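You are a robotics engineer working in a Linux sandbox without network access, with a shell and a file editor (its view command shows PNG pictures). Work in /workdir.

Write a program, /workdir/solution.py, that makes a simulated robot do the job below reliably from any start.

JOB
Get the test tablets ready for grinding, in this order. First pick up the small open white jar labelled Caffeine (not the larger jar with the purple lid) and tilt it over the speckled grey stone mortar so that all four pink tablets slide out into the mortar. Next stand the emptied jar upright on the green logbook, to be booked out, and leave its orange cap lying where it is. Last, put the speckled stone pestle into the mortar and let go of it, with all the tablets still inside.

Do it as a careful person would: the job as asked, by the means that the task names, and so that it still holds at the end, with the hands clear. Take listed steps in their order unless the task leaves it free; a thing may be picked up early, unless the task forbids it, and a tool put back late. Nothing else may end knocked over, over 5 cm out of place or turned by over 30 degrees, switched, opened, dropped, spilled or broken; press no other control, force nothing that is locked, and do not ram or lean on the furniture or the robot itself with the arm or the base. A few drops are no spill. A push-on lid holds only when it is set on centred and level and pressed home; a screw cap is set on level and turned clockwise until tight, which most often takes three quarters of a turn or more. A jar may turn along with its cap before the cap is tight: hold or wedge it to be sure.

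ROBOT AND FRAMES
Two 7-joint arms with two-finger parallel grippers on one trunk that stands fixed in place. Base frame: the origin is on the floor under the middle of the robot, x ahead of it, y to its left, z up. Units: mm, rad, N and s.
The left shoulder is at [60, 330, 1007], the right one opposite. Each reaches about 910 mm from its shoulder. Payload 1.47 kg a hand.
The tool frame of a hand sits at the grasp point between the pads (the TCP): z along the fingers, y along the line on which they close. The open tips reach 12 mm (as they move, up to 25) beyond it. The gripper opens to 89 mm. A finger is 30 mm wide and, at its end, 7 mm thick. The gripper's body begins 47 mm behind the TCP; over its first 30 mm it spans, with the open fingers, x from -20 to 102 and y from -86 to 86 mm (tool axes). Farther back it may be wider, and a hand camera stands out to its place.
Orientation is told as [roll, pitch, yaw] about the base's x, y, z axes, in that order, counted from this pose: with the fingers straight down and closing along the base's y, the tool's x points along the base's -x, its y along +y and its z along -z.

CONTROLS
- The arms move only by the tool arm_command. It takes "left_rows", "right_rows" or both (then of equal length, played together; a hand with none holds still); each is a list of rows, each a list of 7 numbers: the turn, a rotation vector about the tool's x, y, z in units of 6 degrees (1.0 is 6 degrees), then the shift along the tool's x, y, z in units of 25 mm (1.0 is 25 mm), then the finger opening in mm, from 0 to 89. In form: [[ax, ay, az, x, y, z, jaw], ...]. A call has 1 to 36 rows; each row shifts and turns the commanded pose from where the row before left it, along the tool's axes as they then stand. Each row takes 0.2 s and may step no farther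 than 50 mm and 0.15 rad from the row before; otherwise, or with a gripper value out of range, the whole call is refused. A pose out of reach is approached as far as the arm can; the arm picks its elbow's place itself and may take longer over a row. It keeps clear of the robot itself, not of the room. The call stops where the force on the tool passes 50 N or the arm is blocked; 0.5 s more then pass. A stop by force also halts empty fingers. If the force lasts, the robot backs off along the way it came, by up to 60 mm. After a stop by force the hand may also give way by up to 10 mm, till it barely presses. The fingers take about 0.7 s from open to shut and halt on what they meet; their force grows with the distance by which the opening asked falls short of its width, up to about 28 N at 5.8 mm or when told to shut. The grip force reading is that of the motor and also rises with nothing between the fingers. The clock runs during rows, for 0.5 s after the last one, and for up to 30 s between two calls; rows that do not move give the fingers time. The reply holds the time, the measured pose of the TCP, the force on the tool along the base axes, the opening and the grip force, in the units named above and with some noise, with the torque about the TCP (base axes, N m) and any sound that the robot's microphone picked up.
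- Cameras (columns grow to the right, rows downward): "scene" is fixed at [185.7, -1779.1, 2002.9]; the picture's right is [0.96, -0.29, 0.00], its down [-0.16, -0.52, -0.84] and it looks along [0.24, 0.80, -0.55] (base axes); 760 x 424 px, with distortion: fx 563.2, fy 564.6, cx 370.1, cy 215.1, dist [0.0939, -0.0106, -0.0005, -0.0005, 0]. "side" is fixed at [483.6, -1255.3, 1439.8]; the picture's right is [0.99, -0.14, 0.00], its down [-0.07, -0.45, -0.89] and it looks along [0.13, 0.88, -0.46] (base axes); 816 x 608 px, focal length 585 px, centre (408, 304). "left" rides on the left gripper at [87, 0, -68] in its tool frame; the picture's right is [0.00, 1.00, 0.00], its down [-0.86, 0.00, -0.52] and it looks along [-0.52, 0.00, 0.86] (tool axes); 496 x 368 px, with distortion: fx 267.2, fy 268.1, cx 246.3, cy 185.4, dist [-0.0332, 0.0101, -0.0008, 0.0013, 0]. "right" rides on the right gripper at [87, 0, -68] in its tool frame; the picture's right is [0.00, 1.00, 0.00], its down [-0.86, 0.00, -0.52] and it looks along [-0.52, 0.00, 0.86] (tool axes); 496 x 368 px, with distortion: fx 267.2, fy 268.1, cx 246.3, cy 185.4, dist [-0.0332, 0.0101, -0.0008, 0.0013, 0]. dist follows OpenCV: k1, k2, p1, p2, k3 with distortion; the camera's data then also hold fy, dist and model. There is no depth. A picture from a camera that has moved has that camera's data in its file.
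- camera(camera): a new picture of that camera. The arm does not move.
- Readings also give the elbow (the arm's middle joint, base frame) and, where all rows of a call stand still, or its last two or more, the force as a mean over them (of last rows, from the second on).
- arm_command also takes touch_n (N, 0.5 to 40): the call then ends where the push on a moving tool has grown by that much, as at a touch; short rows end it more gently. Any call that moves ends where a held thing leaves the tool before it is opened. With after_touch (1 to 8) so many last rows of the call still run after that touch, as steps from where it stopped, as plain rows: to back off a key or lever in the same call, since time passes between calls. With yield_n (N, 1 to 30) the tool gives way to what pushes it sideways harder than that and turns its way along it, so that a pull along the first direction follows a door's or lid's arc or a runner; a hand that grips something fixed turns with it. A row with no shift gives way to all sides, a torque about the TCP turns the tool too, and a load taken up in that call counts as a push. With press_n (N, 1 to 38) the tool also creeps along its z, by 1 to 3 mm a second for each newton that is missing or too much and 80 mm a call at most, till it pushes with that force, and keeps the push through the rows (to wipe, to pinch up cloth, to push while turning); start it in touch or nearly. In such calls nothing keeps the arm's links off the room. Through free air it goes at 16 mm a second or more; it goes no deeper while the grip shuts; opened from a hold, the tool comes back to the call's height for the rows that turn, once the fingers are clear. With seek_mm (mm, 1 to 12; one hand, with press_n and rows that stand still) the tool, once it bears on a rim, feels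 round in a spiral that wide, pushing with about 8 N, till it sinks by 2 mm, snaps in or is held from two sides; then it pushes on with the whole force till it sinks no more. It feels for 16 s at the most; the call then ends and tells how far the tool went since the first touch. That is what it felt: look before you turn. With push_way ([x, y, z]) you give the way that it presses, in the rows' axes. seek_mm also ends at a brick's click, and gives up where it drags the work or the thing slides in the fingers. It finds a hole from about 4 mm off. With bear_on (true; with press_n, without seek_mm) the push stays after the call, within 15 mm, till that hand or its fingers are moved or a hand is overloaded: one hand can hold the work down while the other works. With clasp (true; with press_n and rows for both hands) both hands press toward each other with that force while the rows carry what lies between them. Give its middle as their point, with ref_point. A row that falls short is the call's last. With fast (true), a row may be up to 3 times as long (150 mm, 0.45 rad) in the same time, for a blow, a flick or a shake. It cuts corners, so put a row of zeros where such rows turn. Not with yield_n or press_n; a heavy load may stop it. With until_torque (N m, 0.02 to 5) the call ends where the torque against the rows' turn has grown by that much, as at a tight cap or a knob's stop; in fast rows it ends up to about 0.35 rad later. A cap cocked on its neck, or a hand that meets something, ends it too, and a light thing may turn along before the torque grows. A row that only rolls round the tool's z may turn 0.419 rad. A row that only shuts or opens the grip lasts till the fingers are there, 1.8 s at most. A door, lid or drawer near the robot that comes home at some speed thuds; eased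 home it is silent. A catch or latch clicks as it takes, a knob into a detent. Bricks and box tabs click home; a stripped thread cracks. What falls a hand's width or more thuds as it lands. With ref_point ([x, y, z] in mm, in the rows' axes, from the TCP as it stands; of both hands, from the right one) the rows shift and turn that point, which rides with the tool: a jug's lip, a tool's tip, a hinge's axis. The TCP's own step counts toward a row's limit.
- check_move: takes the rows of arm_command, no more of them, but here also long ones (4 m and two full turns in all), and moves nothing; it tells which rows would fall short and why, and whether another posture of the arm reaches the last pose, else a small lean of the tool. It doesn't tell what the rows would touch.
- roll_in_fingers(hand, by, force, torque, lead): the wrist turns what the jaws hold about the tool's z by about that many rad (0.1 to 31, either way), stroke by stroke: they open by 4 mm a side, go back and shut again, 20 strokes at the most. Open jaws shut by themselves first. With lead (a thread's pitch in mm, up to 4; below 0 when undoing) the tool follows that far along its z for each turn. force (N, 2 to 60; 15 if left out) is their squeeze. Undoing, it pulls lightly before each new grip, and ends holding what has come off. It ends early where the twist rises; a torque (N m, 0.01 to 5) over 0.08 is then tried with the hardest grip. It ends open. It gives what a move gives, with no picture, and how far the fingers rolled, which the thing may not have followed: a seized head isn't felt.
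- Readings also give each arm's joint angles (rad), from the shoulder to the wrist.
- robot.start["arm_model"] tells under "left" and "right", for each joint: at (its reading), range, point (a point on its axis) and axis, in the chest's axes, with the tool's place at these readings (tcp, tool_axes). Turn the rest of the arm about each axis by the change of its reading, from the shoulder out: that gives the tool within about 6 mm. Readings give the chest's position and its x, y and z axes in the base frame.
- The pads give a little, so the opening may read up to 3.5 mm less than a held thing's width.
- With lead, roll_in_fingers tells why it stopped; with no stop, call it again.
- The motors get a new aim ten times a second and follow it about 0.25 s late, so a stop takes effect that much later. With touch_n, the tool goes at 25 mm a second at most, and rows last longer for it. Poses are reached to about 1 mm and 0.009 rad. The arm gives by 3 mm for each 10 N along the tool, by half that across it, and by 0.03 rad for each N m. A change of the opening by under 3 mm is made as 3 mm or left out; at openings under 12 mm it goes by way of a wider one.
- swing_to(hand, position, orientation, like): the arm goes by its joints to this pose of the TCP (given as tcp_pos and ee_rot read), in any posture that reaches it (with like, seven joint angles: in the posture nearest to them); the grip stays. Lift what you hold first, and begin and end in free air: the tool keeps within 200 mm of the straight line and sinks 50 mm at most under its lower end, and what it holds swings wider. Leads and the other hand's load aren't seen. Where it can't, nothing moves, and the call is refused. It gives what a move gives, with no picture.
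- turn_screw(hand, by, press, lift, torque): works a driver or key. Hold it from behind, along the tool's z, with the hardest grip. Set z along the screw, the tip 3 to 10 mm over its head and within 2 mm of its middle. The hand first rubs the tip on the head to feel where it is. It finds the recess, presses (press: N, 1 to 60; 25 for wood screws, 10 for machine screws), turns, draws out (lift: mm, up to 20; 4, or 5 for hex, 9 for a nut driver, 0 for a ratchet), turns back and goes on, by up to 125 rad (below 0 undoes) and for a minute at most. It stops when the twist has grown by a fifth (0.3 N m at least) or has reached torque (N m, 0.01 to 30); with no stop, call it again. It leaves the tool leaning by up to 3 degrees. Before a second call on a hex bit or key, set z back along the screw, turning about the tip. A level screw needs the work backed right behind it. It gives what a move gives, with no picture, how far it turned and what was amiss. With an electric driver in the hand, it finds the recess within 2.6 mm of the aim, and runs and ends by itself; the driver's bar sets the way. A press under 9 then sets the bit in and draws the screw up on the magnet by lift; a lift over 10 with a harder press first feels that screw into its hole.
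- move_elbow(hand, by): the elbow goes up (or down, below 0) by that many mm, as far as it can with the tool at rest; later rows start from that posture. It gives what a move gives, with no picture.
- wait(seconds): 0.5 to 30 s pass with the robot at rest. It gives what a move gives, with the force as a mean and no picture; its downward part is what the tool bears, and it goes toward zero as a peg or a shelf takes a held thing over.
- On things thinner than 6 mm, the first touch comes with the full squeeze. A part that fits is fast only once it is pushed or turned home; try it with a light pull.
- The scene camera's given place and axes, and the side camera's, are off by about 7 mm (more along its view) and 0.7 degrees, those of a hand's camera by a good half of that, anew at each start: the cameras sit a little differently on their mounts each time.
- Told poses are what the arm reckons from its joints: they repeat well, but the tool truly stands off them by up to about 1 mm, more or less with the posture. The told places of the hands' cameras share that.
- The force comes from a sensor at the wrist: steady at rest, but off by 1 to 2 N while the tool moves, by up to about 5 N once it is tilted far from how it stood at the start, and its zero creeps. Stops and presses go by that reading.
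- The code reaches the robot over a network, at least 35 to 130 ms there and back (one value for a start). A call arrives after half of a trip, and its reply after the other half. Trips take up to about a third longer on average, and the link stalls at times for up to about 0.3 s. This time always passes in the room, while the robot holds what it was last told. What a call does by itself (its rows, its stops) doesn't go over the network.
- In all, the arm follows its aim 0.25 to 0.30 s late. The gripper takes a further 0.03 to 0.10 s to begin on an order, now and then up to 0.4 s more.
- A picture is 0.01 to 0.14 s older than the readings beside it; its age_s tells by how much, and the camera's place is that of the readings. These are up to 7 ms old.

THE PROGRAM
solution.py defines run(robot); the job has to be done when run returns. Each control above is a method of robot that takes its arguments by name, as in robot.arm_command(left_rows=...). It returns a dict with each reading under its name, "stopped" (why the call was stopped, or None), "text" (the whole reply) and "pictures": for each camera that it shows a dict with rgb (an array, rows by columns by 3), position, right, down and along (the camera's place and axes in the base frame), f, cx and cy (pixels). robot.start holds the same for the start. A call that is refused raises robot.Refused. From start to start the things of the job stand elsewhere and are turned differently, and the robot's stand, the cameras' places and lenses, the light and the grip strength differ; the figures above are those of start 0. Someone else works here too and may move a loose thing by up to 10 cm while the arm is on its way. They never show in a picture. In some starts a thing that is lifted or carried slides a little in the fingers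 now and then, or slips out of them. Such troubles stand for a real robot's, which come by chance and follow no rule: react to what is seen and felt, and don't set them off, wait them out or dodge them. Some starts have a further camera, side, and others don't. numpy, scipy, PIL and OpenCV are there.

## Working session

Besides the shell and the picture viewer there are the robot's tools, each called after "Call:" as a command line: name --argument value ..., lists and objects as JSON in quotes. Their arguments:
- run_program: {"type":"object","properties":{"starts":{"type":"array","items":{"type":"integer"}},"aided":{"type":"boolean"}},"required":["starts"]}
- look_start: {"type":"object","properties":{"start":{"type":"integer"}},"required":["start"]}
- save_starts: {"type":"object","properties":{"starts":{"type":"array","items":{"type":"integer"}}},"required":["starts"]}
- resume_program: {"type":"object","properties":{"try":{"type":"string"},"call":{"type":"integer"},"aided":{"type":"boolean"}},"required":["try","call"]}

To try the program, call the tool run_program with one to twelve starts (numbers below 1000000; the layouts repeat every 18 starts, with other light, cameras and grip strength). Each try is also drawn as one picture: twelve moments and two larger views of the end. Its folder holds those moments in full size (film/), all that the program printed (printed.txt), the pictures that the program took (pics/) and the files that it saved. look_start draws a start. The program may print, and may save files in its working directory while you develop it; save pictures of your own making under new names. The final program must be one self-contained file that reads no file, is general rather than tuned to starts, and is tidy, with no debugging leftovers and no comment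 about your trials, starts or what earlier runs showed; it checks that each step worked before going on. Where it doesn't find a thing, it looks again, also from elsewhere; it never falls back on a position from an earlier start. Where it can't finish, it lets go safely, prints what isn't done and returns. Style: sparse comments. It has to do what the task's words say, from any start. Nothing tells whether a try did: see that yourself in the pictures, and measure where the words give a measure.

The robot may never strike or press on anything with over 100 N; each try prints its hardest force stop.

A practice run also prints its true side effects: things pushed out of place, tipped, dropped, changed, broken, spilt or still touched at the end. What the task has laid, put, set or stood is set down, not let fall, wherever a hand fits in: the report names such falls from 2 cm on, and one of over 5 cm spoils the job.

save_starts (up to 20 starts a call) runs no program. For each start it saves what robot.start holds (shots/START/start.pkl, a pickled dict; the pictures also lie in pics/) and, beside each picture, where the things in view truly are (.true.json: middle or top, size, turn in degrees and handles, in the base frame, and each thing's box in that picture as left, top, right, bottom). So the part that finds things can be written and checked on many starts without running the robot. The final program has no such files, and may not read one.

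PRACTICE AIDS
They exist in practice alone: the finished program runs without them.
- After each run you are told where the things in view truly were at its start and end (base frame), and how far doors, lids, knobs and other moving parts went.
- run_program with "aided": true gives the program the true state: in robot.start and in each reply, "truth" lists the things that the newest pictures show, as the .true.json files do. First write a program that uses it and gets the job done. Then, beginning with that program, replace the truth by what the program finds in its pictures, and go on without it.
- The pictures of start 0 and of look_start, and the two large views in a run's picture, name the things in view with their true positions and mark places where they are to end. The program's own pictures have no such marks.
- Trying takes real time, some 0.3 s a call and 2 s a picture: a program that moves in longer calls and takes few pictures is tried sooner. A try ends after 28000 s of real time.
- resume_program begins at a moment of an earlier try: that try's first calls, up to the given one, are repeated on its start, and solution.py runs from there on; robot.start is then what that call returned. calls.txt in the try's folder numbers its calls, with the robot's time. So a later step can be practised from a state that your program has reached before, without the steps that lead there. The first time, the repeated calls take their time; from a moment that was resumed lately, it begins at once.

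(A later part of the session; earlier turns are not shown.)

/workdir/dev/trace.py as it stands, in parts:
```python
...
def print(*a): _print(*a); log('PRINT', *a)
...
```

Call:
run_program --starts '[70,71,72,73,74,75,76,77,78,79,80,81]' --aided true

```text
start 70: the program ran to its end; ended at 243 s after 138 calls; force stops 0; side effects: none; picture: runs/031_start70/film.png
truly, at the start (base frame, mm): tablet jar middle [826.0, -95.0, 886.0], turned 138.0 degrees; mortar middle [659.0, -17.0, 895.0], turned -165.0 degrees; sample logbook middle [634.0, -440.0, 856.0], turned -171.0 degrees; pestle middle [671.0, 189.0, 869.0], turned -173.0 degrees
truly, at the end (base frame, mm): tablet jar middle [629.0, -441.0, 899.0], turned 110.0 degrees; mortar middle [659.0, -17.0, 895.0], turned -165.0 degrees; tablet middle [687.0, -26.0, 882.0], turned -131.0 degrees; tablet middle [678.0, 2.0, 877.0], turned -111.0 degrees; tablet middle [635.0, 0.0, 881.0], turned -11.0 degrees; sample logbook middle [634.0, -440.0, 856.0], turned -171.0 degrees; pestle middle [672.0, -41.0, 938.0], turned 111.0 degrees
truly, parts that move: prep bench fifth drawer slides from 0 (shut) to 380 (open) mm: 0 at the start, 0 to 0 on the way, 0 at the end; prep bench fourth drawer slides from 0 (shut) to 380 (open) mm: 0 at the start, 0 to 0 on the way, 0 at the end; prep bench sixth top drawer slides from 0 (shut) to 380 (open) mm: 0 at the start, 0 to 0 on the way, 0 at the end
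Setback: the jar is held too badly to pour from.
Done.

start 71: the program ran to its end; ended at 198 s after 119 calls; force stops 0; side effects: none; picture: runs/031_start71/film.png
truly, at the start (base frame, mm): tablet jar middle [692.0, -5.0, 886.0], turned -95.0 degrees; mortar middle [571.0, 146.0, 895.0], turned 49.0 degrees; sample logbook middle [701.0, -378.0, 856.0], turned 5.0 degrees; pestle middle [567.0, 310.0, 869.0], turned 16.0 degrees
truly, at the end (base frame, mm): tablet jar middle [700.0, -375.0, 899.0], turned -125.0 degrees; mortar middle [571.0, 146.0, 895.0], turned 49.0 degrees; tablet middle [587.0, 127.0, 880.0], turned 111.0 degrees; tablet middle [546.0, 142.0, 877.0], turned 92.0 degrees; sample logbook middle [701.0, -378.0, 856.0], turned 5.0 degrees; pestle middle [571.0, 118.0, 939.0], turned 93.0 degrees; bench towel middle [629.0, 678.0, 851.0], its own corners [[508.0, 829.0, 852.0], [517.0, 531.0, 852.0], [740.0, 532.0, 851.0], [732.0, 829.0, 851.0]], 100% lying open
truly, parts that move: prep bench fifth drawer slides from 0 (shut) to 380 (open) mm: 0 at the start, 0 to 0 on the way, 0 at the end; prep bench fourth drawer slides from 0 (shut) to 380 (open) mm: 0 at the start, 0 to 0 on the way, 0 at the end; prep bench sixth top drawer slides from 0 (shut) to 380 (open) mm: 0 at the start, 0 to 0 on the way, 0 at the end; prep bench third top drawer slides from 0 (shut) to 380 (open) mm: 0 at the start, 0 to 0 on the way, 0 at the end
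Done.

start 72: the program ran to its end; ended at 194 s after 120 calls; force stops 0; side effects: none; picture: runs/031_start72/film.png
truly, at the start (base frame, mm): tablet jar middle [595.0, -288.0, 886.0], turned 120.0 degrees; mortar middle [718.0, -57.0, 895.0], turned -176.0 degrees; sample logbook middle [627.0, -675.0, 856.0], turned 24.0 degrees; pestle middle [632.0, 362.0, 869.0], turned 6.0 degrees
truly, at the end (base frame, mm): tablet jar middle [626.0, -668.0, 899.0], turned 76.0 degrees; mortar middle [718.0, -57.0, 895.0], turned -176.0 degrees; tablet middle [707.0, -75.0, 877.0], turned 73.0 degrees; tablet middle [691.0, -53.0, 877.0], turned 98.0 degrees; sample logbook middle [627.0, -675.0, 856.0], turned 24.0 degrees; pestle middle [735.0, -74.0, 937.0], turned 134.0 degrees; bench towel middle [679.0, 628.0, 851.0], its own corners [[558.0, 779.0, 852.0], [567.0, 481.0, 852.0], [790.0, 482.0, 851.0], [782.0, 779.0, 851.0]], 100% lying open
truly, parts that move: prep bench fifth drawer slides from 0 (shut) to 380 (open) mm: 0 at the start, 0 to 0 on the way, 0 at the end; prep bench fourth drawer slides from 0 (shut) to 380 (open) mm: 0 at the start, 0 to 0 on the way, 0 at the end; prep bench sixth top drawer slides from 0 (shut) to 380 (open) mm: 0 at the start, 0 to 0 on the way, 0 at the end; prep bench sixth medium drawer slides from 0 (shut) to 380 (open) mm: 0 at the start, 0 to 0 on the way, 0 at the end; prep bench third top drawer slides from 0 (shut) to 380 (open) mm: 0 at the start, 0 to 0 on the way, 0 at the end
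Done.

start 73: the program ran to its end; ended at 299 s after 161 calls; force stops 0; side effects: none; picture: runs/031_start73/film.png
truly, at the start (base frame, mm): tablet jar middle [668.0, -172.0, 886.0], turned 11.0 degrees; mortar middle [647.0, 0.0, 895.0], turned 55.0 degrees; tablet middle [656.0, -173.0, 857.0], turned 86.0 degrees; tablet middle [669.0, -185.0, 857.0], turned 126.0 degrees; sample logbook middle [616.0, -503.0, 856.0], turned 170.0 degrees; pestle middle [728.0, 268.0, 869.0], turned 159.0 degrees
truly, at the end (base frame, mm): tablet jar middle [612.0, -500.0, 899.0], turned -49.0 degrees; mortar middle [647.0, 0.0, 895.0], turned 55.0 degrees; tablet middle [670.0, 1.0, 877.0], turned 128.0 degrees; tablet middle [667.0, 21.0, 877.0], turned -165.0 degrees; tablet middle [624.0, 16.0, 877.0], turned 164.0 degrees; sample logbook middle [616.0, -503.0, 856.0], turned 170.0 degrees; pestle middle [655.0, -19.0, 934.0], turned 104.0 degrees
Setback: the load slipped down and has landed.
Setback: the load slipped down and has landed.
Done.

start 74: the program ran to its end; ended at 185 s after 102 calls; force stops 0; side effects: none; picture: runs/031_start74/film.png
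truly, at the start (base frame, mm): tablet jar middle [577.0, -156.0, 886.0], turned 104.0 degrees; mortar middle [623.0, -19.0, 895.0], turned 113.0 degrees; tablet middle [575.0, -144.0, 857.0], turned 99.0 degrees; tablet middle [565.0, -158.0, 857.0], turned 139.0 degrees; tablet middle [579.0, -168.0, 857.0], turned 179.0 degrees; tablet middle [589.0, -154.0, 857.0], turned -141.0 degrees; sample logbook middle [645.0, -463.0, 856.0], turned 25.0 degrees; pestle middle [705.0, 169.0, 869.0], turned 95.0 degrees
truly, at the end (base frame, mm): tablet jar middle [646.0, -458.0, 899.0], turned 87.0 degrees; mortar middle [623.0, -19.0, 895.0], turned 113.0 degrees; tablet middle [614.0, -30.0, 877.0], turned -141.0 degrees; tablet middle [635.0, 10.0, 877.0], turned 121.0 degrees; tablet middle [646.0, -4.0, 877.0], turned -70.0 degrees; sample logbook middle [645.0, -463.0, 856.0], turned 25.0 degrees; pestle middle [633.0, -46.0, 939.0], turned 102.0 degrees; bench towel middle [679.0, 628.0, 851.0], its own corners [[558.0, 779.0, 852.0], [567.0, 481.0, 852.0], [790.0, 481.0, 851.0], [782.0, 779.0, 851.0]], 100% lying open
truly, parts that move: prep bench fifth drawer slides from 0 (shut) to 380 (open) mm: 0 at the start, 0 to 0 on the way, 0 at the end; prep bench fourth drawer slides from 0 (shut) to 380 (open) mm: 0 at the start, 0 to 0 on the way, 0 at the end
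Done.

start 75: the program ran to its end; ended at 184 s after 102 calls; force stops 0; side effects: none; picture: runs/031_start75/film.png
truly, at the start (base frame, mm): tablet jar middle [538.0, -191.0, 886.0], turned -46.0 degrees; mortar middle [550.0, 25.0, 895.0], turned 10.0 degrees; sample logbook middle [592.0, -378.0, 856.0], turned 88.0 degrees; pestle middle [530.0, 360.0, 869.0], turned -87.0 degrees
truly, at the end (base frame, mm): tablet jar middle [593.0, -371.0, 899.0], turned -50.0 degrees; mortar middle [550.0, 25.0, 895.0], turned 10.0 degrees; tablet middle [573.0, 5.0, 877.0], turned -168.0 degrees; tablet middle [524.0, 9.0, 877.0], turned 20.0 degrees; tablet middle [573.0, 46.0, 881.0], turned 39.0 degrees; sample logbook middle [592.0, -378.0, 856.0], turned 88.0 degrees; pestle middle [545.0, 4.0, 935.0], turned 88.0 degrees; bench towel middle [629.0, 678.0, 851.0], its own corners [[508.0, 829.0, 852.0], [517.0, 531.0, 852.0], [740.0, 531.0, 851.0], [732.0, 829.0, 851.0]], 100% lying open
Done.

start 76: the program ran to its end; ended at 184 s after 110 calls; force stops 0; side effects: none; picture: runs/031_start76/film.png
truly, at the start (base frame, mm): tablet jar middle [548.0, 10.0, 886.0], turned -150.0 degrees; mortar middle [675.0, 187.0, 895.0], turned -159.0 degrees; sample logbook middle [681.0, -364.0, 856.0], turned -18.0 degrees; pestle middle [619.0, 412.0, 869.0], turned 19.0 degrees
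truly, at the end (base frame, mm): tablet jar middle [684.0, -363.0, 899.0], turned -175.0 degrees; mortar middle [675.0, 187.0, 895.0], turned -159.0 degrees; tablet middle [680.0, 216.0, 882.0], turned 148.0 degrees; tablet middle [655.0, 169.0, 877.0], turned 145.0 degrees; sample logbook middle [681.0, -364.0, 856.0], turned -18.0 degrees; pestle middle [691.0, 163.0, 939.0], turned 123.0 degrees; bench towel middle [629.0, 678.0, 851.0], its own corners [[508.0, 829.0, 852.0], [517.0, 531.0, 852.0], [740.0, 531.0, 851.0], [732.0, 829.0, 851.0]], 100% lying open
Done.

start 77: the program ran to its end; ended at 200 s after 122 calls; force stops 0; side effects: none; picture: runs/031_start77/film.png
truly, at the start (base frame, mm): tablet jar middle [580.0, -206.0, 886.0], turned 168.0 degrees; mortar middle [722.0, 33.0, 895.0], turned -13.0 degrees; sample logbook middle [648.0, -490.0, 856.0], turned 171.0 degrees; pestle middle [706.0, 316.0, 869.0], turned 162.0 degrees
truly, at the end (base frame, mm): tablet jar middle [646.0, -488.0, 899.0], turned 122.0 degrees; mortar middle [722.0, 33.0, 895.0], turned -13.0 degrees; tablet middle [700.0, 12.0, 877.0], turned 169.0 degrees; tablet middle [741.0, 29.0, 877.0], turned -8.0 degrees; tablet middle [720.0, 63.0, 881.0], turned -82.0 degrees; sample logbook middle [648.0, -490.0, 856.0], turned 171.0 degrees; pestle middle [729.0, 5.0, 939.0], turned 103.0 degrees
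truly, parts that move: prep bench fifth drawer slides from 0 (shut) to 380 (open) mm: 0 at the start, 0 to 0 on the way, 0 at the end; prep bench fourth drawer slides from 0 (shut) to 380 (open) mm: 0 at the start, 0 to 0 on the way, 0 at the end; prep bench sixth top drawer slides from 0 (shut) to 380 (open) mm: 0 at the start, 0 to 0 on the way, 0 at the end; prep bench sixth medium drawer slides from 0 (shut) to 380 (open) mm: 0 at the start, 0 to 0 on the way, 0 at the end
Done.

start 78: the program ran to its end; ended at 211 s after 108 calls; force stops 0; side effects: none; picture: runs/031_start78/film.png
truly, at the start (base frame, mm): tablet jar middle [690.0, -18.0, 886.0], turned -9.0 degrees; mortar middle [642.0, 111.0, 895.0], turned 107.0 degrees; sample logbook middle [792.0, -319.0, 856.0], turned -3.0 degrees; pestle middle [640.0, 308.0, 869.0], turned -66.0 degrees
truly, at the end (base frame, mm): tablet jar middle [789.0, -318.0, 899.0], turned -14.0 degrees; mortar middle [642.0, 111.0, 895.0], turned 107.0 degrees; tablet middle [653.0, 139.0, 877.0], turned -123.0 degrees; tablet middle [623.0, 133.0, 881.0], turned 152.0 degrees; tablet middle [621.0, 122.0, 877.0], turned 178.0 degrees; sample logbook middle [792.0, -319.0, 856.0], turned -3.0 degrees; pestle middle [656.0, 86.0, 939.0], turned 112.0 degrees
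Done.

start 79: the program ran to its end; ended at 184 s after 101 calls; force stops 0; side effects: none; picture: runs/031_start79/film.png
truly, at the start (base frame, mm): tablet jar middle [587.0, -296.0, 886.0], turned -111.0 degrees; mortar middle [636.0, -57.0, 895.0], turned 145.0 degrees; sample logbook middle [576.0, -476.0, 856.0], turned -168.0 degrees; pestle middle [589.0, 221.0, 869.0], turned -140.0 degrees
truly, at the end (base frame, mm): tablet jar middle [575.0, -473.0, 899.0], turned -120.0 degrees; mortar middle [636.0, -57.0, 895.0], turned 145.0 degrees; tablet middle [622.0, -63.0, 877.0], turned -54.0 degrees; tablet middle [609.0, -44.0, 877.0], turned -114.0 degrees; tablet middle [613.0, -73.0, 880.0], turned 72.0 degrees; tablet middle [629.0, -76.0, 877.0], turned -40.0 degrees; sample logbook middle [576.0, -476.0, 856.0], turned -168.0 degrees; pestle middle [649.0, -78.0, 936.0], turned 116.0 degrees; bench towel middle [629.0, 628.0, 851.0], its own corners [[508.0, 779.0, 852.0], [517.0, 481.0, 852.0], [740.0, 481.0, 851.0], [732.0, 779.0, 851.0]], 100% lying open; tablet jar cap middle [720.0, -360.0, 858.0], turned -90.0 degrees
truly, parts that move: prep bench fifth drawer slides from 0 (shut) to 380 (open) mm: 0 at the start, 0 to 0 on the way, 0 at the end; prep bench fourth drawer slides from 0 (shut) to 380 (open) mm: 0 at the start, 0 to 0 on the way, 0 at the end; prep bench sixth top drawer slides from 0 (shut) to 380 (open) mm: 0 at the start, 0 to 0 on the way, 0 at the end
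Done.

start 80: the program ran to its end; ended at 264 s after 160 calls; force stops 0; side effects: none; picture: runs/031_start80/film.png
truly, at the start (base frame, mm): tablet jar middle [582.0, -350.0, 886.0], turned -69.0 degrees; mortar middle [612.0, -57.0, 895.0], turned -50.0 degrees; sample logbook middle [639.0, -570.0, 856.0], turned 68.0 degrees; pestle middle [613.0, 301.0, 869.0], turned 101.0 degrees
truly, at the end (base frame, mm): tablet jar middle [640.0, -565.0, 899.0], turned -101.0 degrees; mortar middle [612.0, -57.0, 895.0], turned -50.0 degrees; tablet middle [639.0, -45.0, 881.0], turned -171.0 degrees; tablet middle [633.0, -35.0, 877.0], turned -85.0 degrees; tablet middle [623.0, -66.0, 882.0], turned -109.0 degrees; sample logbook middle [639.0, -570.0, 856.0], turned 68.0 degrees; pestle middle [607.0, -76.0, 936.0], turned 85.0 degrees; bench towel middle [679.0, 628.0, 851.0], its own corners [[558.0, 779.0, 852.0], [567.0, 481.0, 852.0], [790.0, 481.0, 851.0], [782.0, 779.0, 851.0]], 100% lying open
truly, parts that move: prep bench fifth drawer slides from 0 (shut) to 380 (open) mm: 0 at the start, 0 to 0 on the way, 0 at the end
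Setback: the load slipped down and has landed.
Done.

start 81: the program ran to its end; ended at 197 s after 119 calls; force stops 0; side effects: none; picture: runs/031_start81/film.png
truly, at the start (base frame, mm): tablet jar middle [713.0, -197.0, 886.0], turned 52.0 degrees; mortar middle [725.0, 14.0, 895.0], turned 78.0 degrees; sample logbook middle [690.0, -548.0, 856.0], turned 46.0 degrees; pestle middle [757.0, 405.0, 869.0], turned -147.0 degrees
truly, at the end (base frame, mm): tablet jar middle [688.0, -542.0, 899.0], turned 34.0 degrees; mortar middle [725.0, 14.0, 895.0], turned 79.0 degrees; tablet middle [749.0, 14.0, 877.0], turned 27.0 degrees; tablet middle [748.0, 33.0, 877.0], turned -138.0 degrees; tablet middle [712.0, 42.0, 877.0], turned -161.0 degrees; tablet middle [710.0, -3.0, 877.0], turned -14.0 degrees; sample logbook middle [690.0, -548.0, 856.0], turned 46.0 degrees; pestle middle [731.0, -11.0, 937.0], turned 94.0 degrees
truly, parts that move: prep bench fifth drawer slides from 0 (shut) to 380 (open) mm: 0 at the start, 0 to 0 on the way, 0 at the end; prep bench fourth drawer slides from 0 (shut) to 380 (open) mm: 0 at the start, 0 to 0 on the way, 0 at the end; prep bench sixth top drawer slides from 0 (shut) to 380 (open) mm: 0 at the start, 0 to 0 on the way, 0 at the end; prep bench sixth medium drawer slides from 0 (shut) to 380 (open) mm: 0 at the start, 0 to 0 on the way, 0 at the end
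Done.
```

```bash
cd /workdir && cat > dev/mv.py <<'E'
import pickle,glob,numpy as np
for d in sorted(glob.glob('runs/0[123]*_start*')):
    if d[5:8]<'012': continue
    try: P=pickle.load(open(d+'/pics.pkl','rb'))
    except Exception: continue
    last={}; touched=set()
    for i,p in enumerate(P):
        if 10<p[3]<60 and p[1]=='right' and 'survey' not in p[0]: touched.add('tablet jar')
        if p[3]<40 and p[1]=='left': touched.add('pestle')
        for t in p[5]:
            n=t['name']; c=np.array(t['centre'])
            if n=='tablet' or n in touched: continue
            if n in last and np.linalg.norm(c-last[n][0])>12: print(d[5:],n,(c-last[n][0])[:2],last[n][1][-28:],'->',p[0][-28:])
            last[n]=c,p[0]
E
python3 dev/mv.py
```

```text
012_start1 test sieve [  0. 130.] pour_tablets/pick_up -> le/pick_up/reach_round/drift
012_start1 test sieve [  0. 130.] le/pick_up/reach_round/drift -> le/pick_up/reach_round/drift
012_start1 test sieve [   0. -260.] le/pick_up/reach_round/drift -> le/pick_up/reach_round/drift
012_start1 test sieve [  0. 130.] le/pick_up/reach_round/drift -> le/pick_up/reach_round/drift
012_start1 test sieve [  0. 130.] le/pick_up/reach_round/drift -> le/pick_up/reach_round/drift
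012_start1 test sieve [   0. -260.] le/pick_up/reach_round/drift -> le/pick_up/reach_round/drift
012_start1 test sieve [  0. 130.] le/pick_up/reach_round/drift -> le/pick_up/reach_round/drift
012_start1 test sieve [  0. 130.] le/pick_up/reach_round/drift -> le/pick_up/reach_round/drift
012_start1 test sieve [   0. -260.] le/pick_up/reach_round/drift -> le/pick_up/reach_round/drift
012_start1 test sieve [  0. 130.] le/pick_up/reach_round/drift -> put_pestle/pick_up
012_start1 test sieve [  0. 130.] put_pestle/pick_up -> put_pestle/pick_up
012_start1 test sieve [   0. -260.] put_pestle/pick_up -> put_pestle/pick_up
012_start1 test sieve [  0. 130.] put_pestle/pick_up -> put_pestle/pick_up
012_start1 test sieve [  0. 130.] put_pestle/pick_up -> put_pestle/pick_up
012_start1 test sieve [   0. -260.] put_pestle/pick_up -> put_pestle/pick_up
013_start0 test sieve [  0. 260.] pour_tablets/inspect -> le/pick_up/reach_round/drift
013_start0 test sieve [   0. -260.] put_pestle/pick_up -> put_pestle
013_start0 test sieve [  0. 130.] put_pestle -> put_pestle
013_start0 test sieve [   0. -130.] put_pestle -> put_pestle/find_again/drift
013_start0 test sieve [  0. 130.] put_pestle/find_again/drift -> put_pestle/find_again/drift
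013_start0 test sieve [   0. -130.] put_pestle/find_again/drift -> put_pestle
013_start0 test sieve [  0. 130.] put_pestle -> put_pestle
013_start11 sample logbook [ -13. -126.] pour_tablets/inspect -> stand_jar
013_start11 test sieve [  0. 130.] le/pick_up/reach_round/drift -> le/pick_up/reach_round/drift
013_start11 test sieve [   0. -130.] le/pick_up/reach_round/drift -> le/pick_up/reach_round/drift
013_start11 test sieve [  0. 130.] le/pick_up/reach_round/drift -> le/pick_up/reach_round/drift
013_start11 test sieve [   0. -260.] le/pick_up/reach_round/drift -> le/pick_up/reach_round/drift
013_start11 test sieve [  0. 130.] le/pick_up/reach_round/drift -> le/pick_up/reach_round/drift
013_start11 test sieve [  0. 130.] le/pick_up/reach_round/drift -> le/pick_up/reach_round/drift
013_start11 test sieve [   0. -260.] le/pick_up/reach_round/drift -> le/pick_up/reach_round/drift
013_start11 test sieve [  0. 130.] le/pick_up/reach_round/drift -> put_pestle/pick_up
013_start11 test sieve [  0. 130.] put_pestle/pick_up -> put_pestle/pick_up
013_start11 test sieve [   0. -260.] put_pestle/pick_up -> put_pestle/pick_up
013_start11 test sieve [  0. 130.] put_pestle/pick_up -> put_pestle/pick_up
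013_start11 test sieve [  0. 130.] put_pestle/pick_up -> put_pestle/pick_up
013_start11 test sieve [   0. -260.] put_pestle/pick_up -> put_pestle/pick_up
013_start11 test sieve [  0. 130.] put_pestle -> put_pestle
013_start11 test sieve [   0. -130.] put_pestle -> put_pestle/find_again/drift
013_start11 test sieve [  0. 130.] put_pestle/find_again/drift -> put_pestle/find_again/drift
013_start11 test sieve [   0. -130.] put_pestle/find_again/drift -> put_pestle
013_start12 test sieve [  0. 130.] ts/pick_up/reach_round/drift -> ts/pick_up/reach_round/drift
013_start12 test sieve [   0. -130.] ts/pick_up/reach_round/drift -> ts/pick_up/reach_round/drift
013_start12 test sieve [  0. 130.] ts/pick_up/reach_round/drift -> ts/pick_up/reach_round/drift
013_start12 test sieve [   0. -130.] ts/pick_up/reach_round/drift -> ts/pick_up/reach_round/drift
013_start12 test sieve [  0. 130.] ts/pick_up/reach_round/drift -> ts/pick_up/reach_round/drift
013_start12 test sieve [   0. -130.] ts/pick_up/reach_round/drift -> pour_tablets/pick_up
013_start12 test sieve [  0. 130.] pour_tablets/pick_up -> pour_tablets/pick_up
013_start12 test sieve [   0. -130.] pour_tablets/pick_up -> pour_tablets/pick_up
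013_start12 test sieve [  0. 130.] pour_tablets/pick_up -> pour_tablets/pick_up
013_start12 test sieve [   0. -130.] pour_tablets/pick_up -> pour_tablets/pour
013_start12 test sieve [  0. 260.] pour_tablets/inspect -> le/pick_up/reach_round/drift
013_start12 test sieve [   0. -130.] le/pick_up/reach_round/drift -> le/pick_up/reach_round/drift
013_start12 test sieve [  0. 130.] le/pick_up/reach_round/drift -> le/pick_up/reach_round/drift
013_start12 test sieve [   0. -130.] le/pick_up/reach_round/drift -> le/pick_up/reach_round/drift
013_start12 test sieve [  0. 130.] le/pick_up/reach_round/drift -> le/pick_up/reach_round/drift
013_start12 test sieve [   0. -130.] le/pick_up/reach_round/drift -> le/pick_up/reach_round/drift
013_start12 test sieve [  0. 130.] le/pick_up/reach_round/drift -> put_pestle/pick_up
013_start12 test sieve [   0. -130.] put_pestle/pick_up -> put_pestle/pick_up
013_start12 test sieve [  0. 130.] put_pestle/pick_up -> put_pestle/pick_up
013_start12 test sieve [   0. -130.] put_pestle/pick_up -> put_pestle/pick_up
013_start12 test sieve [  0. 130.] put_pestle/pick_up -> survey
013_start12 test sieve [   0. -130.] survey -> survey
013_start12 test sieve [   0. -130.] survey -> survey
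013_start12 test sieve [  0. 260.] survey -> le/pick_up/reach_round/drift
013_start12 test sieve [   0. -130.] le/pick_up/reach_round/drift -> le/pick_up/reach_round/drift
013_start12 test sieve [   0. -130.] le/pick_up/reach_round/drift -> le/pick_up/reach_round/drift
013_start12 test sieve [  0. 260.] le/pick_up/reach_round/drift -> le/pick_up/reach_round/drift
013_start12 test sieve [   0. -130.] le/pick_up/reach_round/drift -> le/pick_up/reach_round/drift
013_start12 test sieve [   0. -130.] le/pick_up/reach_round/drift -> le/pick_up/reach_round/drift
013_start12 test sieve [  0. 260.] le/pick_up/reach_round/drift -> le/pick_up/reach_round/drift
013_start12 test sieve [   0. -130.] le/pick_up/reach_round/drift -> le/pick_up/reach_round/drift
013_start12 test sieve [   0. -130.] le/pick_up/reach_round/drift -> le/pick_up/reach_round/drift
013_start12 test sieve [  0. 260.] le/pick_up/reach_round/drift -> put_pestle/pick_up
013_start12 test sieve [   0. -130.] put_pestle/pick_up -> put_pestle/pick_up
013_start12 test sieve [   0. -130.] put_pestle/pick_up -> put_pestle/pick_up
013_start12 test sieve [  0. 260.] put_pestle/pick_up -> put_pestle/pick_up
013_start12 test sieve [   0. -130.] put_pestle/pick_up -> put_pestle/pick_up
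013_start12 test sieve [   0. -130.] put_pestle/pick_up -> put_pestle/pick_up
013_start12 test sieve [  0. 130.] put_pestle -> put_pestle
013_start12 test sieve [   0. -130.] put_pestle -> put_pestle/find_again/drift
013_start12 test sieve [  0. 130.] put_pestle/find_again/drift -> put_pestle/find_again/drift
013_start12 test sieve [   0. -130.] survey -> survey
013_start12 test sieve [  0. 260.] survey -> survey
013_start15 test sieve [  0. 130.] le/pick_up/reach_round/drift -> le/pick_up/reach_round/drift
013_start15 test sieve [   0. -130.] le/pick_up/reach_round/drift -> le/pick_up/reach_round/drift
013_start15 test sieve [  0. 130.] le/pick_up/reach_round/drift -> le/pick_up/reach_round/drift
013_start15 test sieve [  0. 130.] le/pick_up/reach_round/drift -> le/pick_up/reach_round/drift
013_start15 test sieve [   0. -260.] le/pick_up/reach_round/drift -> le/pick_up/reach_round/drift
013_start15 test sieve [  0. 130.] le/pick_up/reach_round/drift -> le/pick_up/reach_round/drift
013_start15 test sieve [   0. -130.] le/pick_up/reach_round/drift -> put_pestle/pick_up
013_start15 test sieve [  0. 130.] put_pestle/pick_up -> put_pestle/pick_up
013_start15 test sieve [   0. -130.] put_pestle/pick_up -> put_pestle/pick_up
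013_start15 test sieve [  0. 130.] put_pestle/pick_up -> put_pestle/pick_up
013_start17 test sieve [  0. 130.] ts/pick_up/reach_round/drift -> ts/pick_up/reach_round/drift
013_start17 test sieve [   0. -130.] ts/pick_up/reach_round/drift -> ts/pick_up/reach_round/drift
013_start17 test sieve [  0. 260.] pour_tablets/pour/drift -> le/pick_up/reach_round/drift
013_start17 test sieve [   0. -130.] put_pestle/pick_up -> put_pestle
013_start4 test sieve [  0. 130.] pour_tablets/pour -> pour_tablets/pour
013_start4 test sieve [   0. -130.] pour_tablets/pour -> ablets/pour/find_again/drift
013_start4 test sieve [  0. 130.] ablets/pour/find_again/drift -> ablets/pour/find_again/drift
013_start4 test sieve [   0. -130.] ablets/pour/find_again/drift -> pour_tablets/pour/drift
013_start4 test sieve [  0. 130.] pour_tablets/pour/drift -> pour_tablets/pour/drift
013_start4 test sieve [   0. -130.] pour_tablets/pour/drift -> pour_tablets/inspect
013_start4 test sieve [  0. 130.] pour_tablets/inspect -> pour_tablets/inspect
013_start4 test sieve [   0. -130.] put_pestle -> put_pestle
013_start4 test sieve [  0. 130.] put_pestle -> put_pestle/find_again/drift
013_start4 test sieve [   0. -130.] put_pestle/find_again/drift -> put_pestle/find_again/drift
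013_start4 test sieve [  0. 130.] put_pestle/find_again/drift -> put_pestle
013_start4 test sieve [  0. 130.] put_pestle -> put_pestle
014_start12 test sieve [  0. 130.] ts/pick_up/reach_round/drift -> ts/pick_up/reach_round/drift
014_start12 test sieve [   0. -130.] ts/pick_up/reach_round/drift -> ts/pick_up/reach_round/drift
014_start12 test sieve [  0. 130.] ts/pick_up/reach_round/drift -> ts/pick_up/reach_round/drift
014_start12 test sieve [   0. -130.] ts/pick_up/reach_round/drift -> ts/pick_up/reach_round/drift
014_start12 test sieve [  0. 130.] ts/pick_up/reach_round/drift -> ts/pick_up/reach_round/drift
014_start12 test sieve [   0. -130.] ts/pick_up/reach_round/drift -> pour_tablets/pick_up
014_start12 test sieve [  0. 130.] pour_tablets/pick_up -> pour_tablets/pick_up
014_start12 test sieve [   0. -130.] pour_tablets/pick_up -> pour_tablets/pick_up
014_start12 test sieve [  0. 130.] pour_tablets/pick_up -> pour_tablets/pick_up
014_start12 test sieve [   0. -130.] pour_tablets/pick_up -> pour_tablets/pour
014_start12 test sieve [  0. 260.] pour_tablets/inspect -> le/pick_up/reach_round/drift
014_start12 test sieve [   0. -130.] le/pick_up/reach_round/drift -> le/pick_up/reach_round/drift
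014_start12 test sieve [  0. 130.] le/pick_up/reach_round/drift -> le/pick_up/reach_round/drift
014_start12 test sieve [   0. -130.] le/pick_up/reach_round/drift -> le/pick_up/reach_round/drift
014_start12 test sieve [  0. 130.] le/pick_up/reach_round/drift -> le/pick_up/reach_round/drift
014_start12 test sieve [   0. -130.] le/pick_up/reach_round/drift -> le/pick_up/reach_round/drift
014_start12 test sieve [  0. 130.] le/pick_up/reach_round/drift -> put_pestle/pick_up
014_start12 test sieve [   0. -130.] put_pestle/pick_up -> put_pestle/pick_up
014_start12 test sieve [  0. 130.] put_pestle/pick_up -> put_pestle/pick_up
014_start12 test sieve [   0. -130.] put_pestle/pick_up -> put_pestle/pick_up
014_start12 test sieve [  0. 130.] put_pestle -> put_pestle
014_start12 test sieve [   0. -130.] put_pestle -> put_pestle/find_again/drift
014_start12 test sieve [  0. 130.] put_pestle/find_again/drift -> put_pestle/find_again/drift
014_start12 test sieve [   0. -260.] put_pestle/find_again/drift -> put_pestle
015_start11 test sieve [  0. 130.] le/pick_up/reach_round/drift -> le/pick_up/reach_round/drift
015_start11 test sieve [   0. -130.] le/pick_up/reach_round/drift -> le/pick_up/reach_round/drift
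015_start11 test sieve [  0. 130.] le/pick_up/reach_round/drift -> le/pick_up/reach_round/drift
015_start11 test sieve [   0. -260.] le/pick_up/reach_round/drift -> le/pick_up/reach_round/drift
015_start11 test sieve [  0. 130.] le/pick_up/reach_round/drift -> le/pick_up/reach_round/drift
015_start11 test sieve [  0. 130.] le/pick_up/reach_round/drift -> le/pick_up/reach_round/drift
015_start11 test sieve [   0. -260.] le/pick_up/reach_round/drift -> le/pick_up/reach_round/drift
015_start11 test sieve [  0. 130.] le/pick_up/reach_round/drift -> put_pestle/pick_up
015_start11 test sieve [  0. 130.] put_pestle/pick_up -> put_pestle/pick_up
015_start11 test sieve [   0. -260.] put_pestle/pick_up -> put_pestle/pick_up
015_start11 test sieve [  0. 130.] put_pestle/pick_up -> put_pestle/pick_up
015_start11 test sieve [  0. 130.] put_pestle/pick_up -> put_pestle/pick_up
015_start11 test sieve [   0. -260.] put_pestle/pick_up -> put_pestle/pick_up
015_start11 test sieve [  0. 130.] put_pestle/pick_up -> survey
015_start11 test sieve [  0. 130.] survey -> survey
015_start11 test sieve [   0. -130.] survey -> le/pick_up/reach_round/drift
015_start11 test sieve [  0. 130.] le/pick_up/reach_round/drift -> le/pick_up/reach_round/drift
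015_start11 test sieve [   0. -260.] le/pick_up/reach_round/drift -> le/pick_up/reach_round/drift
015_start11 test sieve [  0. 130.] le/pick_up/reach_round/drift -> le/pick_up/reach_round/drift
015_start11 test sieve [  0. 130.] le/pick_up/reach_round/drift -> le/pick_up/reach_round/drift
015_start11 test sieve [   0. -260.] le/pick_up/reach_round/drift -> le/pick_up/reach_round/drift
015_start11 test sieve [  0. 130.] le/pick_up/reach_round/drift -> le/pick_up/reach_round/drift
015_start11 test sieve [  0. 130.] le/pick_up/reach_round/drift -> le/pick_up/reach_round/drift
015_start11 test sieve [   0. -260.] le/pick_up/reach_round/drift -> le/pick_up/reach_round/drift
015_start11 test sieve [  0. 130.] le/pick_up/reach_round/drift -> put_pestle/pick_up
015_start11 test sieve [  0. 130.] put_pestle/pick_up -> put_pestle/pick_up
015_start11 test sieve [   0. -260.] put_pestle/pick_up -> put_pestle/pick_up
015_start11 test sieve [  0. 130.] put_pestle/pick_up -> put_pestle/pick_up
015_start11 test sieve [  0. 130.] put_pestle/pick_up -> put_pestle/pick_up
015_start11 test sieve [   0. -260.] put_pestle/pick_up -> put_pestle/pick_up
015_start11 test sieve [  0. 130.] put_pestle/pick_up -> put_pestle/find_again/drift
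015_start11 test sieve [   0. -130.] put_pestle/find_again/drift -> put_pestle/find_again/drift
015_start11 test sieve [  0. 260.] put_pestle/find_again/drift -> put_pestle/find_again/drift
015_start11 test sieve [   0. -260.] put_pestle/find_again/drift -> put_pestle
016_start23 test sieve [  0. 260.] pour_tablets/pour/drift -> le/pick_up/reach_round/drift
016_start23 test sieve [   0. -130.] le/pick_up/reach_round/drift -> le/pick_up/reach_round/drift
016_start23 test sieve [   0. -130.] le/pick_up/reach_round/drift -> le/pick_up/reach_round/drift
016_start23 pestle [ 32. -56.] le/pick_up/reach_round/drift -> le/pick_up/reach_round/drift
016_start23 test sieve [  0. 260.] le/pick_up/reach_round/drift -> le/pick_up/reach_round/drift
016_start23 test sieve [   0. -130.] le/pick_up/reach_round/drift -> le/pick_up/reach_round/drift
016_start23 test sieve [   0. -130.] le/pick_up/reach_round/drift -> le/pick_up/reach_round/drift
016_start23 test sieve [  0. 260.] le/pick_up/reach_round/drift -> le/pick_up/reach_round/drift
< truncated lines 176-1531 >
... sieve [  0. 130.] put_pestle/pick_up -> put_pestle/pick_up
031_start74 test sieve [  0. 130.] put_pestle/pick_up -> put_pestle/pick_up
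031_start74 test sieve [   0. -260.] put_pestle/pick_up -> put_pestle/pick_up
031_start74 test sieve [  0. 130.] put_pestle/pick_up -> put_pestle/carry/convey
031_start74 test sieve [   0. -130.] put_pestle/carry/convey -> put_pestle/carry/convey
031_start74 test sieve [  0. 260.] put_pestle/carry/convey -> put_pestle/carry/convey
031_start74 test sieve [   0. -130.] put_pestle/carry/convey -> put_pestle/find_again/drift
031_start74 test sieve [   0. -130.] put_pestle/find_again/drift -> put_pestle/find_again/drift
031_start74 test sieve [  0. 260.] put_pestle/find_again/drift -> put_pestle/find_again/drift
031_start74 test sieve [   0. -260.] put_pestle/find_again/drift -> put_pestle/carry/convey
031_start75 test sieve [  0. 130.] ur_tablets/pour/carry/convey -> put_pestle/carry/convey
031_start75 test sieve [   0. -130.] put_pestle/carry/convey -> put_pestle/carry/convey
031_start75 test sieve [  0. 260.] put_pestle/carry/convey -> put_pestle/carry/convey
031_start75 test sieve [   0. -130.] put_pestle/carry/convey -> put_pestle/find_again/drift
031_start75 test sieve [   0. -130.] put_pestle/find_again/drift -> put_pestle/find_again/drift
031_start75 test sieve [  0. 260.] put_pestle/find_again/drift -> put_pestle/find_again/drift
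031_start76 test sieve [  0. 130.] ur_tablets/pour/carry/convey -> ur_tablets/pour/carry/convey
031_start76 test sieve [   0. -130.] ur_tablets/pour/carry/convey -> ur_tablets/pour/carry/convey
031_start76 test sieve [  0. 130.] ur_tablets/pour/carry/convey -> ur_tablets/pour/carry/convey
031_start76 test sieve [   0. -130.] ur_tablets/pour/carry/convey -> ur_tablets/pour/carry/convey
031_start76 test sieve [  0. 130.] ur_tablets/pour/carry/convey -> ur_tablets/pour/carry/convey
031_start76 test sieve [   0. -130.] ur_tablets/pour/carry/convey -> ablets/pour/find_again/drift
031_start76 test sieve [  0. 130.] ablets/pour/find_again/drift -> ablets/pour/find_again/drift
031_start76 test sieve [   0. -130.] ablets/pour/find_again/drift -> pour_tablets/pour/drift
031_start76 test sieve [  0. 130.] pour_tablets/pour/drift -> pour_tablets/pour/drift
031_start76 test sieve [   0. -130.] pour_tablets/pour/drift -> pour_tablets/inspect
031_start76 test sieve [  0. 130.] pour_tablets/inspect -> pour_tablets/inspect
031_start76 test sieve [   0. -130.] pour_tablets/inspect -> stand_jar/carry/convey
031_start76 test sieve [  0. 130.] stand_jar/carry/convey -> stand_jar/carry/convey
031_start76 test sieve [   0. -130.] stand_jar/carry/convey -> stand_jar/carry/convey
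031_start76 test sieve [  0. 130.] stand_jar/carry/convey -> stand_jar/carry/convey
031_start76 test sieve [   0. -130.] stand_jar/carry/convey -> stand_jar/carry/convey
031_start76 test sieve [  0. 130.] stand_jar/carry/convey -> stand_jar/carry/convey
031_start76 test sieve [   0. -130.] stand_jar/carry/convey -> stand_jar/carry/convey
031_start76 test sieve [  0. 130.] stand_jar/carry/convey -> stand_jar/carry/convey
031_start76 test sieve [   0. -130.] stand_jar/carry/convey -> stand_jar/carry/convey
031_start76 test sieve [  0. 130.] stand_jar/carry/convey -> stand_jar/carry/convey
031_start76 test sieve [   0. -130.] stand_jar/carry/convey -> stand_jar/carry/convey
031_start76 test sieve [  0. 130.] stand_jar/carry/convey -> stand_jar/carry/convey
031_start76 test sieve [   0. -130.] stand_jar/carry/convey -> stand_jar/carry/convey
031_start76 test sieve [  0. 130.] stand_jar/carry/convey -> stand_jar/carry/convey
031_start76 test sieve [   0. -130.] stand_jar/carry/convey -> stand_jar/carry/convey
031_start76 test sieve [  0. 260.] stand_jar/carry/convey -> le/pick_up/reach_round/drift
031_start76 test sieve [   0. -130.] le/pick_up/reach_round/drift -> le/pick_up/reach_round/drift
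031_start76 test sieve [  0. 130.] le/pick_up/reach_round/drift -> put_pestle/pick_up
031_start76 test sieve [   0. -130.] put_pestle/pick_up -> put_pestle/pick_up
031_start76 test sieve [  0. 130.] put_pestle/pick_up -> put_pestle/pick_up
031_start76 test sieve [   0. -130.] put_pestle/pick_up -> put_pestle/pick_up
031_start76 test sieve [  0. 130.] put_pestle/pick_up -> put_pestle/carry/convey
031_start76 test sieve [   0. -130.] put_pestle/carry/convey -> put_pestle/carry/convey
031_start76 test sieve [  0. 130.] put_pestle/carry/convey -> put_pestle/find_again/drift
031_start76 test sieve [   0. -130.] put_pestle/find_again/drift -> put_pestle/find_again/drift
031_start76 test sieve [   0. -130.] put_pestle/carry/convey -> put_pestle/carry/convey
031_start76 test sieve [  0. 260.] put_pestle/carry/convey -> put_pestle/carry/convey
031_start76 test sieve [   0. -130.] put_pestle/carry/convey -> put_pestle
031_start76 test sieve [  0. 130.] put_pestle -> put_pestle
031_start77 test sieve [  0. 260.] stand_jar/carry/convey -> le/pick_up/reach_round/drift
031_start77 test sieve [   0. -130.] le/pick_up/reach_round/drift -> le/pick_up/reach_round/drift
031_start77 test sieve [   0. -130.] le/pick_up/reach_round/drift -> le/pick_up/reach_round/drift
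031_start77 test sieve [  0. 260.] le/pick_up/reach_round/drift -> le/pick_up/reach_round/drift
031_start77 test sieve [   0. -130.] le/pick_up/reach_round/drift -> le/pick_up/reach_round/drift
031_start77 test sieve [   0. -130.] le/pick_up/reach_round/drift -> le/pick_up/reach_round/drift
031_start77 test sieve [  0. 260.] le/pick_up/reach_round/drift -> le/pick_up/reach_round/drift
031_start77 test sieve [   0. -130.] le/pick_up/reach_round/drift -> le/pick_up/reach_round/drift
031_start77 test sieve [   0. -130.] le/pick_up/reach_round/drift -> le/pick_up/reach_round/drift
031_start77 test sieve [  0. 260.] le/pick_up/reach_round/drift -> put_pestle/pick_up
031_start77 test sieve [   0. -130.] put_pestle/pick_up -> put_pestle/pick_up
031_start77 test sieve [   0. -130.] put_pestle/pick_up -> put_pestle/pick_up
031_start77 test sieve [  0. 260.] put_pestle/pick_up -> put_pestle/pick_up
031_start77 test sieve [   0. -130.] put_pestle/pick_up -> put_pestle/pick_up
031_start77 test sieve [   0. -130.] put_pestle/pick_up -> put_pestle/pick_up
031_start77 test sieve [  0. 130.] put_pestle/pick_up -> put_pestle/carry/convey
031_start77 test sieve [   0. -130.] put_pestle/carry/convey -> put_pestle/carry/convey
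031_start77 test sieve [  0. 260.] put_pestle/carry/convey -> put_pestle/carry/convey
031_start77 test sieve [   0. -130.] put_pestle/carry/convey -> put_pestle/find_again/drift
031_start77 test sieve [   0. -130.] put_pestle/find_again/drift -> put_pestle/find_again/drift
031_start77 test sieve [  0. 260.] put_pestle/find_again/drift -> put_pestle/find_again/drift
031_start77 test sieve [   0. -260.] put_pestle/find_again/drift -> put_pestle/carry/convey
031_start77 test sieve [  0. 130.] put_pestle/carry/convey -> put_pestle/carry/convey
031_start77 test sieve [   0. -130.] put_pestle/carry/convey -> put_pestle
031_start77 test sieve [  0. 130.] put_pestle -> put_pestle
031_start78 test sieve [  0. 130.] ts/pick_up/reach_round/drift -> ts/pick_up/reach_round/drift
031_start78 test sieve [   0. -130.] ts/pick_up/reach_round/drift -> pour_tablets/pick_up
031_start78 test sieve [  0. 130.] pour_tablets/pick_up -> pour_tablets/pick_up
031_start78 test sieve [   0. -130.] pour_tablets/pick_up -> pour_tablets/pick_up
031_start78 test sieve [  0. 130.] pour_tablets/pick_up -> pour_tablets/pick_up
031_start78 test sieve [   0. -130.] pour_tablets/pick_up -> ur_tablets/pour/carry/convey
031_start78 test sieve [  0. 260.] stand_jar/carry/convey -> le/pick_up/reach_round/drift
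031_start78 pestle [ 70. -41.] le/pick_up/reach_round/drift -> le/pick_up/reach_round/drift
031_start78 test sieve [   0. -130.] le/pick_up/reach_round/drift -> le/pick_up/reach_round/drift
031_start78 test sieve [  0. 130.] le/pick_up/reach_round/drift -> le/pick_up/reach_round/drift
031_start78 test sieve [   0. -260.] le/pick_up/reach_round/drift -> le/pick_up/reach_round/drift
031_start78 test sieve [  0. 130.] le/pick_up/reach_round/drift -> le/pick_up/reach_round/drift
031_start78 test sieve [  0. 130.] le/pick_up/reach_round/drift -> le/pick_up/reach_round/drift
031_start78 test sieve [   0. -260.] le/pick_up/reach_round/drift -> le/pick_up/reach_round/drift
031_start78 test sieve [  0. 130.] le/pick_up/reach_round/drift -> le/pick_up/reach_round/drift
031_start78 test sieve [  0. 130.] le/pick_up/reach_round/drift -> le/pick_up/reach_round/drift
031_start78 test sieve [   0. -260.] le/pick_up/reach_round/drift -> le/pick_up/reach_round/drift
031_start78 test sieve [  0. 130.] le/pick_up/reach_round/drift -> put_pestle/pick_up
031_start78 test sieve [  0. 130.] put_pestle/pick_up -> put_pestle/pick_up
031_start78 test sieve [   0. -260.] put_pestle/pick_up -> put_pestle/pick_up
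031_start78 test sieve [  0. 130.] put_pestle/pick_up -> put_pestle/pick_up
031_start78 test sieve [  0. 130.] put_pestle/pick_up -> put_pestle/pick_up
031_start78 test sieve [   0. -260.] put_pestle/pick_up -> put_pestle/pick_up
031_start78 test sieve [  0. 130.] put_pestle/pick_up -> put_pestle/carry/convey
031_start78 test sieve [  0. 130.] put_pestle/carry/convey -> put_pestle/carry/convey
031_start78 test sieve [   0. -260.] put_pestle/carry/convey -> put_pestle/carry/convey
031_start78 test sieve [  0. 130.] put_pestle/carry/convey -> put_pestle/find_again/drift
031_start78 test sieve [  0. 130.] put_pestle/find_again/drift -> put_pestle/find_again/drift
031_start78 test sieve [   0. -260.] put_pestle/find_again/drift -> put_pestle/find_again/drift
031_start78 test sieve [  0. 130.] put_pestle/carry/convey -> put_pestle/carry/convey
031_start79 test sieve [  0. 260.] stand_jar/carry/convey -> le/pick_up/reach_round/drift
031_start79 test sieve [   0. -130.] le/pick_up/reach_round/drift -> le/pick_up/reach_round/drift
031_start79 test sieve [  0. 130.] le/pick_up/reach_round/drift -> le/pick_up/reach_round/drift
031_start79 test sieve [   0. -130.] le/pick_up/reach_round/drift -> le/pick_up/reach_round/drift
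031_start79 test sieve [  0. 130.] le/pick_up/reach_round/drift -> le/pick_up/reach_round/drift
031_start79 test sieve [   0. -130.] le/pick_up/reach_round/drift -> le/pick_up/reach_round/drift
031_start79 test sieve [   0. -130.] le/pick_up/reach_round/drift -> le/pick_up/reach_round/drift
031_start79 test sieve [  0. 260.] le/pick_up/reach_round/drift -> put_pestle/pick_up
031_start79 test sieve [   0. -130.] put_pestle/pick_up -> put_pestle/pick_up
031_start79 test sieve [   0. -130.] put_pestle/pick_up -> put_pestle/pick_up
031_start79 test sieve [  0. 260.] put_pestle/pick_up -> put_pestle/pick_up
031_start79 test sieve [   0. -130.] put_pestle/pick_up -> put_pestle/pick_up
031_start79 test sieve [   0. -130.] put_pestle/pick_up -> put_pestle/pick_up
031_start79 test sieve [  0. 130.] put_pestle/carry/convey -> put_pestle/carry/convey
031_start79 test sieve [  0. 130.] put_pestle/carry/convey -> put_pestle/carry/convey
031_start79 test sieve [   0. -260.] put_pestle/carry/convey -> put_pestle/find_again/drift
031_start79 test sieve [  0. 130.] put_pestle/find_again/drift -> put_pestle/find_again/drift
031_start79 test sieve [  0. 130.] put_pestle/find_again/drift -> put_pestle/find_again/drift
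031_start79 test sieve [   0. -260.] put_pestle/find_again/drift -> put_pestle/carry/convey
031_start79 test sieve [  0. 130.] put_pestle/carry/convey -> put_pestle/carry/convey
031_start80 pestle [ 14. -43.] le/pick_up/reach_round/drift -> le/pick_up/reach_round/drift
031_start80 test sieve [   0. -130.] le/pick_up/reach_round/drift -> le/pick_up/reach_round/drift
031_start80 pestle [ 11. -33.] le/pick_up/reach_round/drift -> le/pick_up/reach_round/drift
031_start80 test sieve [  0. 130.] le/pick_up/reach_round/drift -> le/pick_up/reach_round/drift
031_start80 test sieve [   0. -130.] le/pick_up/reach_round/drift -> le/pick_up/reach_round/drift
031_start80 test sieve [  0. 130.] le/pick_up/reach_round/drift -> le/pick_up/reach_round/drift
031_start80 test sieve [   0. -130.] le/pick_up/reach_round/drift -> le/pick_up/reach_round/drift
031_start80 test sieve [  0. 130.] le/pick_up/reach_round/drift -> le/pick_up/reach_round/drift
031_start80 test sieve [   0. -130.] le/pick_up/reach_round/drift -> le/pick_up/reach_round/drift
031_start80 test sieve [   0. -130.] le/pick_up/reach_round/drift -> le/pick_up/reach_round/drift
031_start80 test sieve [  0. 260.] le/pick_up/reach_round/drift -> put_pestle/pick_up
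031_start80 test sieve [   0. -130.] put_pestle/pick_up -> put_pestle/pick_up
031_start80 test sieve [   0. -130.] put_pestle/pick_up -> put_pestle/pick_up
031_start80 test sieve [  0. 260.] put_pestle/pick_up -> put_pestle/pick_up
031_start80 test sieve [   0. -130.] put_pestle/pick_up -> put_pestle/pick_up
031_start80 test sieve [   0. -130.] put_pestle/pick_up -> put_pestle/pick_up
031_start80 test sieve [  0. 130.] put_pestle/carry/convey -> put_pestle/carry/convey
031_start80 test sieve [  0. 130.] put_pestle/carry/convey -> put_pestle/carry/convey
031_start80 test sieve [   0. -260.] put_pestle/carry/convey -> put_pestle/find_again/drift
031_start80 test sieve [  0. 130.] put_pestle/find_again/drift -> put_pestle/find_again/drift
031_start80 test sieve [  0. 130.] put_pestle/find_again/drift -> put_pestle/find_again/drift
031_start81 test sieve [   0. -130.] le/pick_up/reach_round/drift -> le/pick_up/reach_round/drift
031_start81 test sieve [  0. 130.] le/pick_up/reach_round/drift -> le/pick_up/reach_round/drift
031_start81 test sieve [   0. -130.] le/pick_up/reach_round/drift -> le/pick_up/reach_round/drift
031_start81 test sieve [  0. 130.] le/pick_up/reach_round/drift -> le/pick_up/reach_round/drift
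031_start81 test sieve [   0. -130.] le/pick_up/reach_round/drift -> le/pick_up/reach_round/drift
031_start81 test sieve [   0. -130.] le/pick_up/reach_round/drift -> le/pick_up/reach_round/drift
031_start81 test sieve [  0. 260.] le/pick_up/reach_round/drift -> put_pestle/pick_up
031_start81 test sieve [   0. -130.] put_pestle/pick_up -> put_pestle/pick_up
031_start81 test sieve [   0. -130.] put_pestle/pick_up -> put_pestle/pick_up
031_start81 test sieve [  0. 260.] put_pestle/pick_up -> put_pestle/pick_up
031_start81 test sieve [   0. -130.] put_pestle/pick_up -> put_pestle/pick_up
031_start81 test sieve [   0. -130.] put_pestle/pick_up -> put_pestle/pick_up
031_start81 test sieve [  0. 130.] put_pestle/carry/convey -> put_pestle/carry/convey
031_start81 test sieve [  0. 130.] put_pestle/carry/convey -> put_pestle/carry/convey
031_start81 test sieve [   0. -260.] put_pestle/carry/convey -> put_pestle/find_again/drift
031_start81 test sieve [  0. 130.] put_pestle/find_again/drift -> put_pestle/find_again/drift
031_start81 test sieve [  0. 130.] put_pestle/find_again/drift -> put_pestle/find_again/drift
031_start81 test sieve [   0. -260.] put_pestle/find_again/drift -> put_pestle/carry/convey
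```

```bash
cd /workdir && python3 dev/mv.py | grep -v sieve | sed 's/[a-z_]*\/pick_up\/reach_round\/drift/reach/g' | cut -c1-100 | head -40
```

```text
013_start11 sample logbook [ -13. -126.] pour_tablets/inspect -> stand_jar
016_start23 pestle [ 32. -56.] reach -> reach
018_start21 pestle [ 34. -68.] reach -> reach
018_start25 sample logbook [ -1. -20.] stand_jar/carry/convey -> survey
020_start37 pestle [-20.  64.] reach -> reach
020_start41 pestle [-21.  91.] reach -> reach
024_start61 pestle [  3. -48.] reach -> reach
024_start63 pestle [ 30. -38.] reach -> reach
025_start59 pestle [-84. 121.] reach -> survey
027_start68 pestle [-51. -77.] ck_up/take/reach_round/drift -> ck_up/take/reach_round/drift
029_start66 pestle [ 7. 46.] ck_up/take/reach_round/drift -> ck_up/take/reach_round/drift
029_start66 pestle [13. 29.] ck_up/take/reach_round/drift -> ck_up/take/reach_round/drift
031_start78 pestle [ 70. -41.] reach -> reach
031_start80 pestle [ 14. -43.] reach -> reach
031_start80 pestle [ 11. -33.] reach -> reach
```

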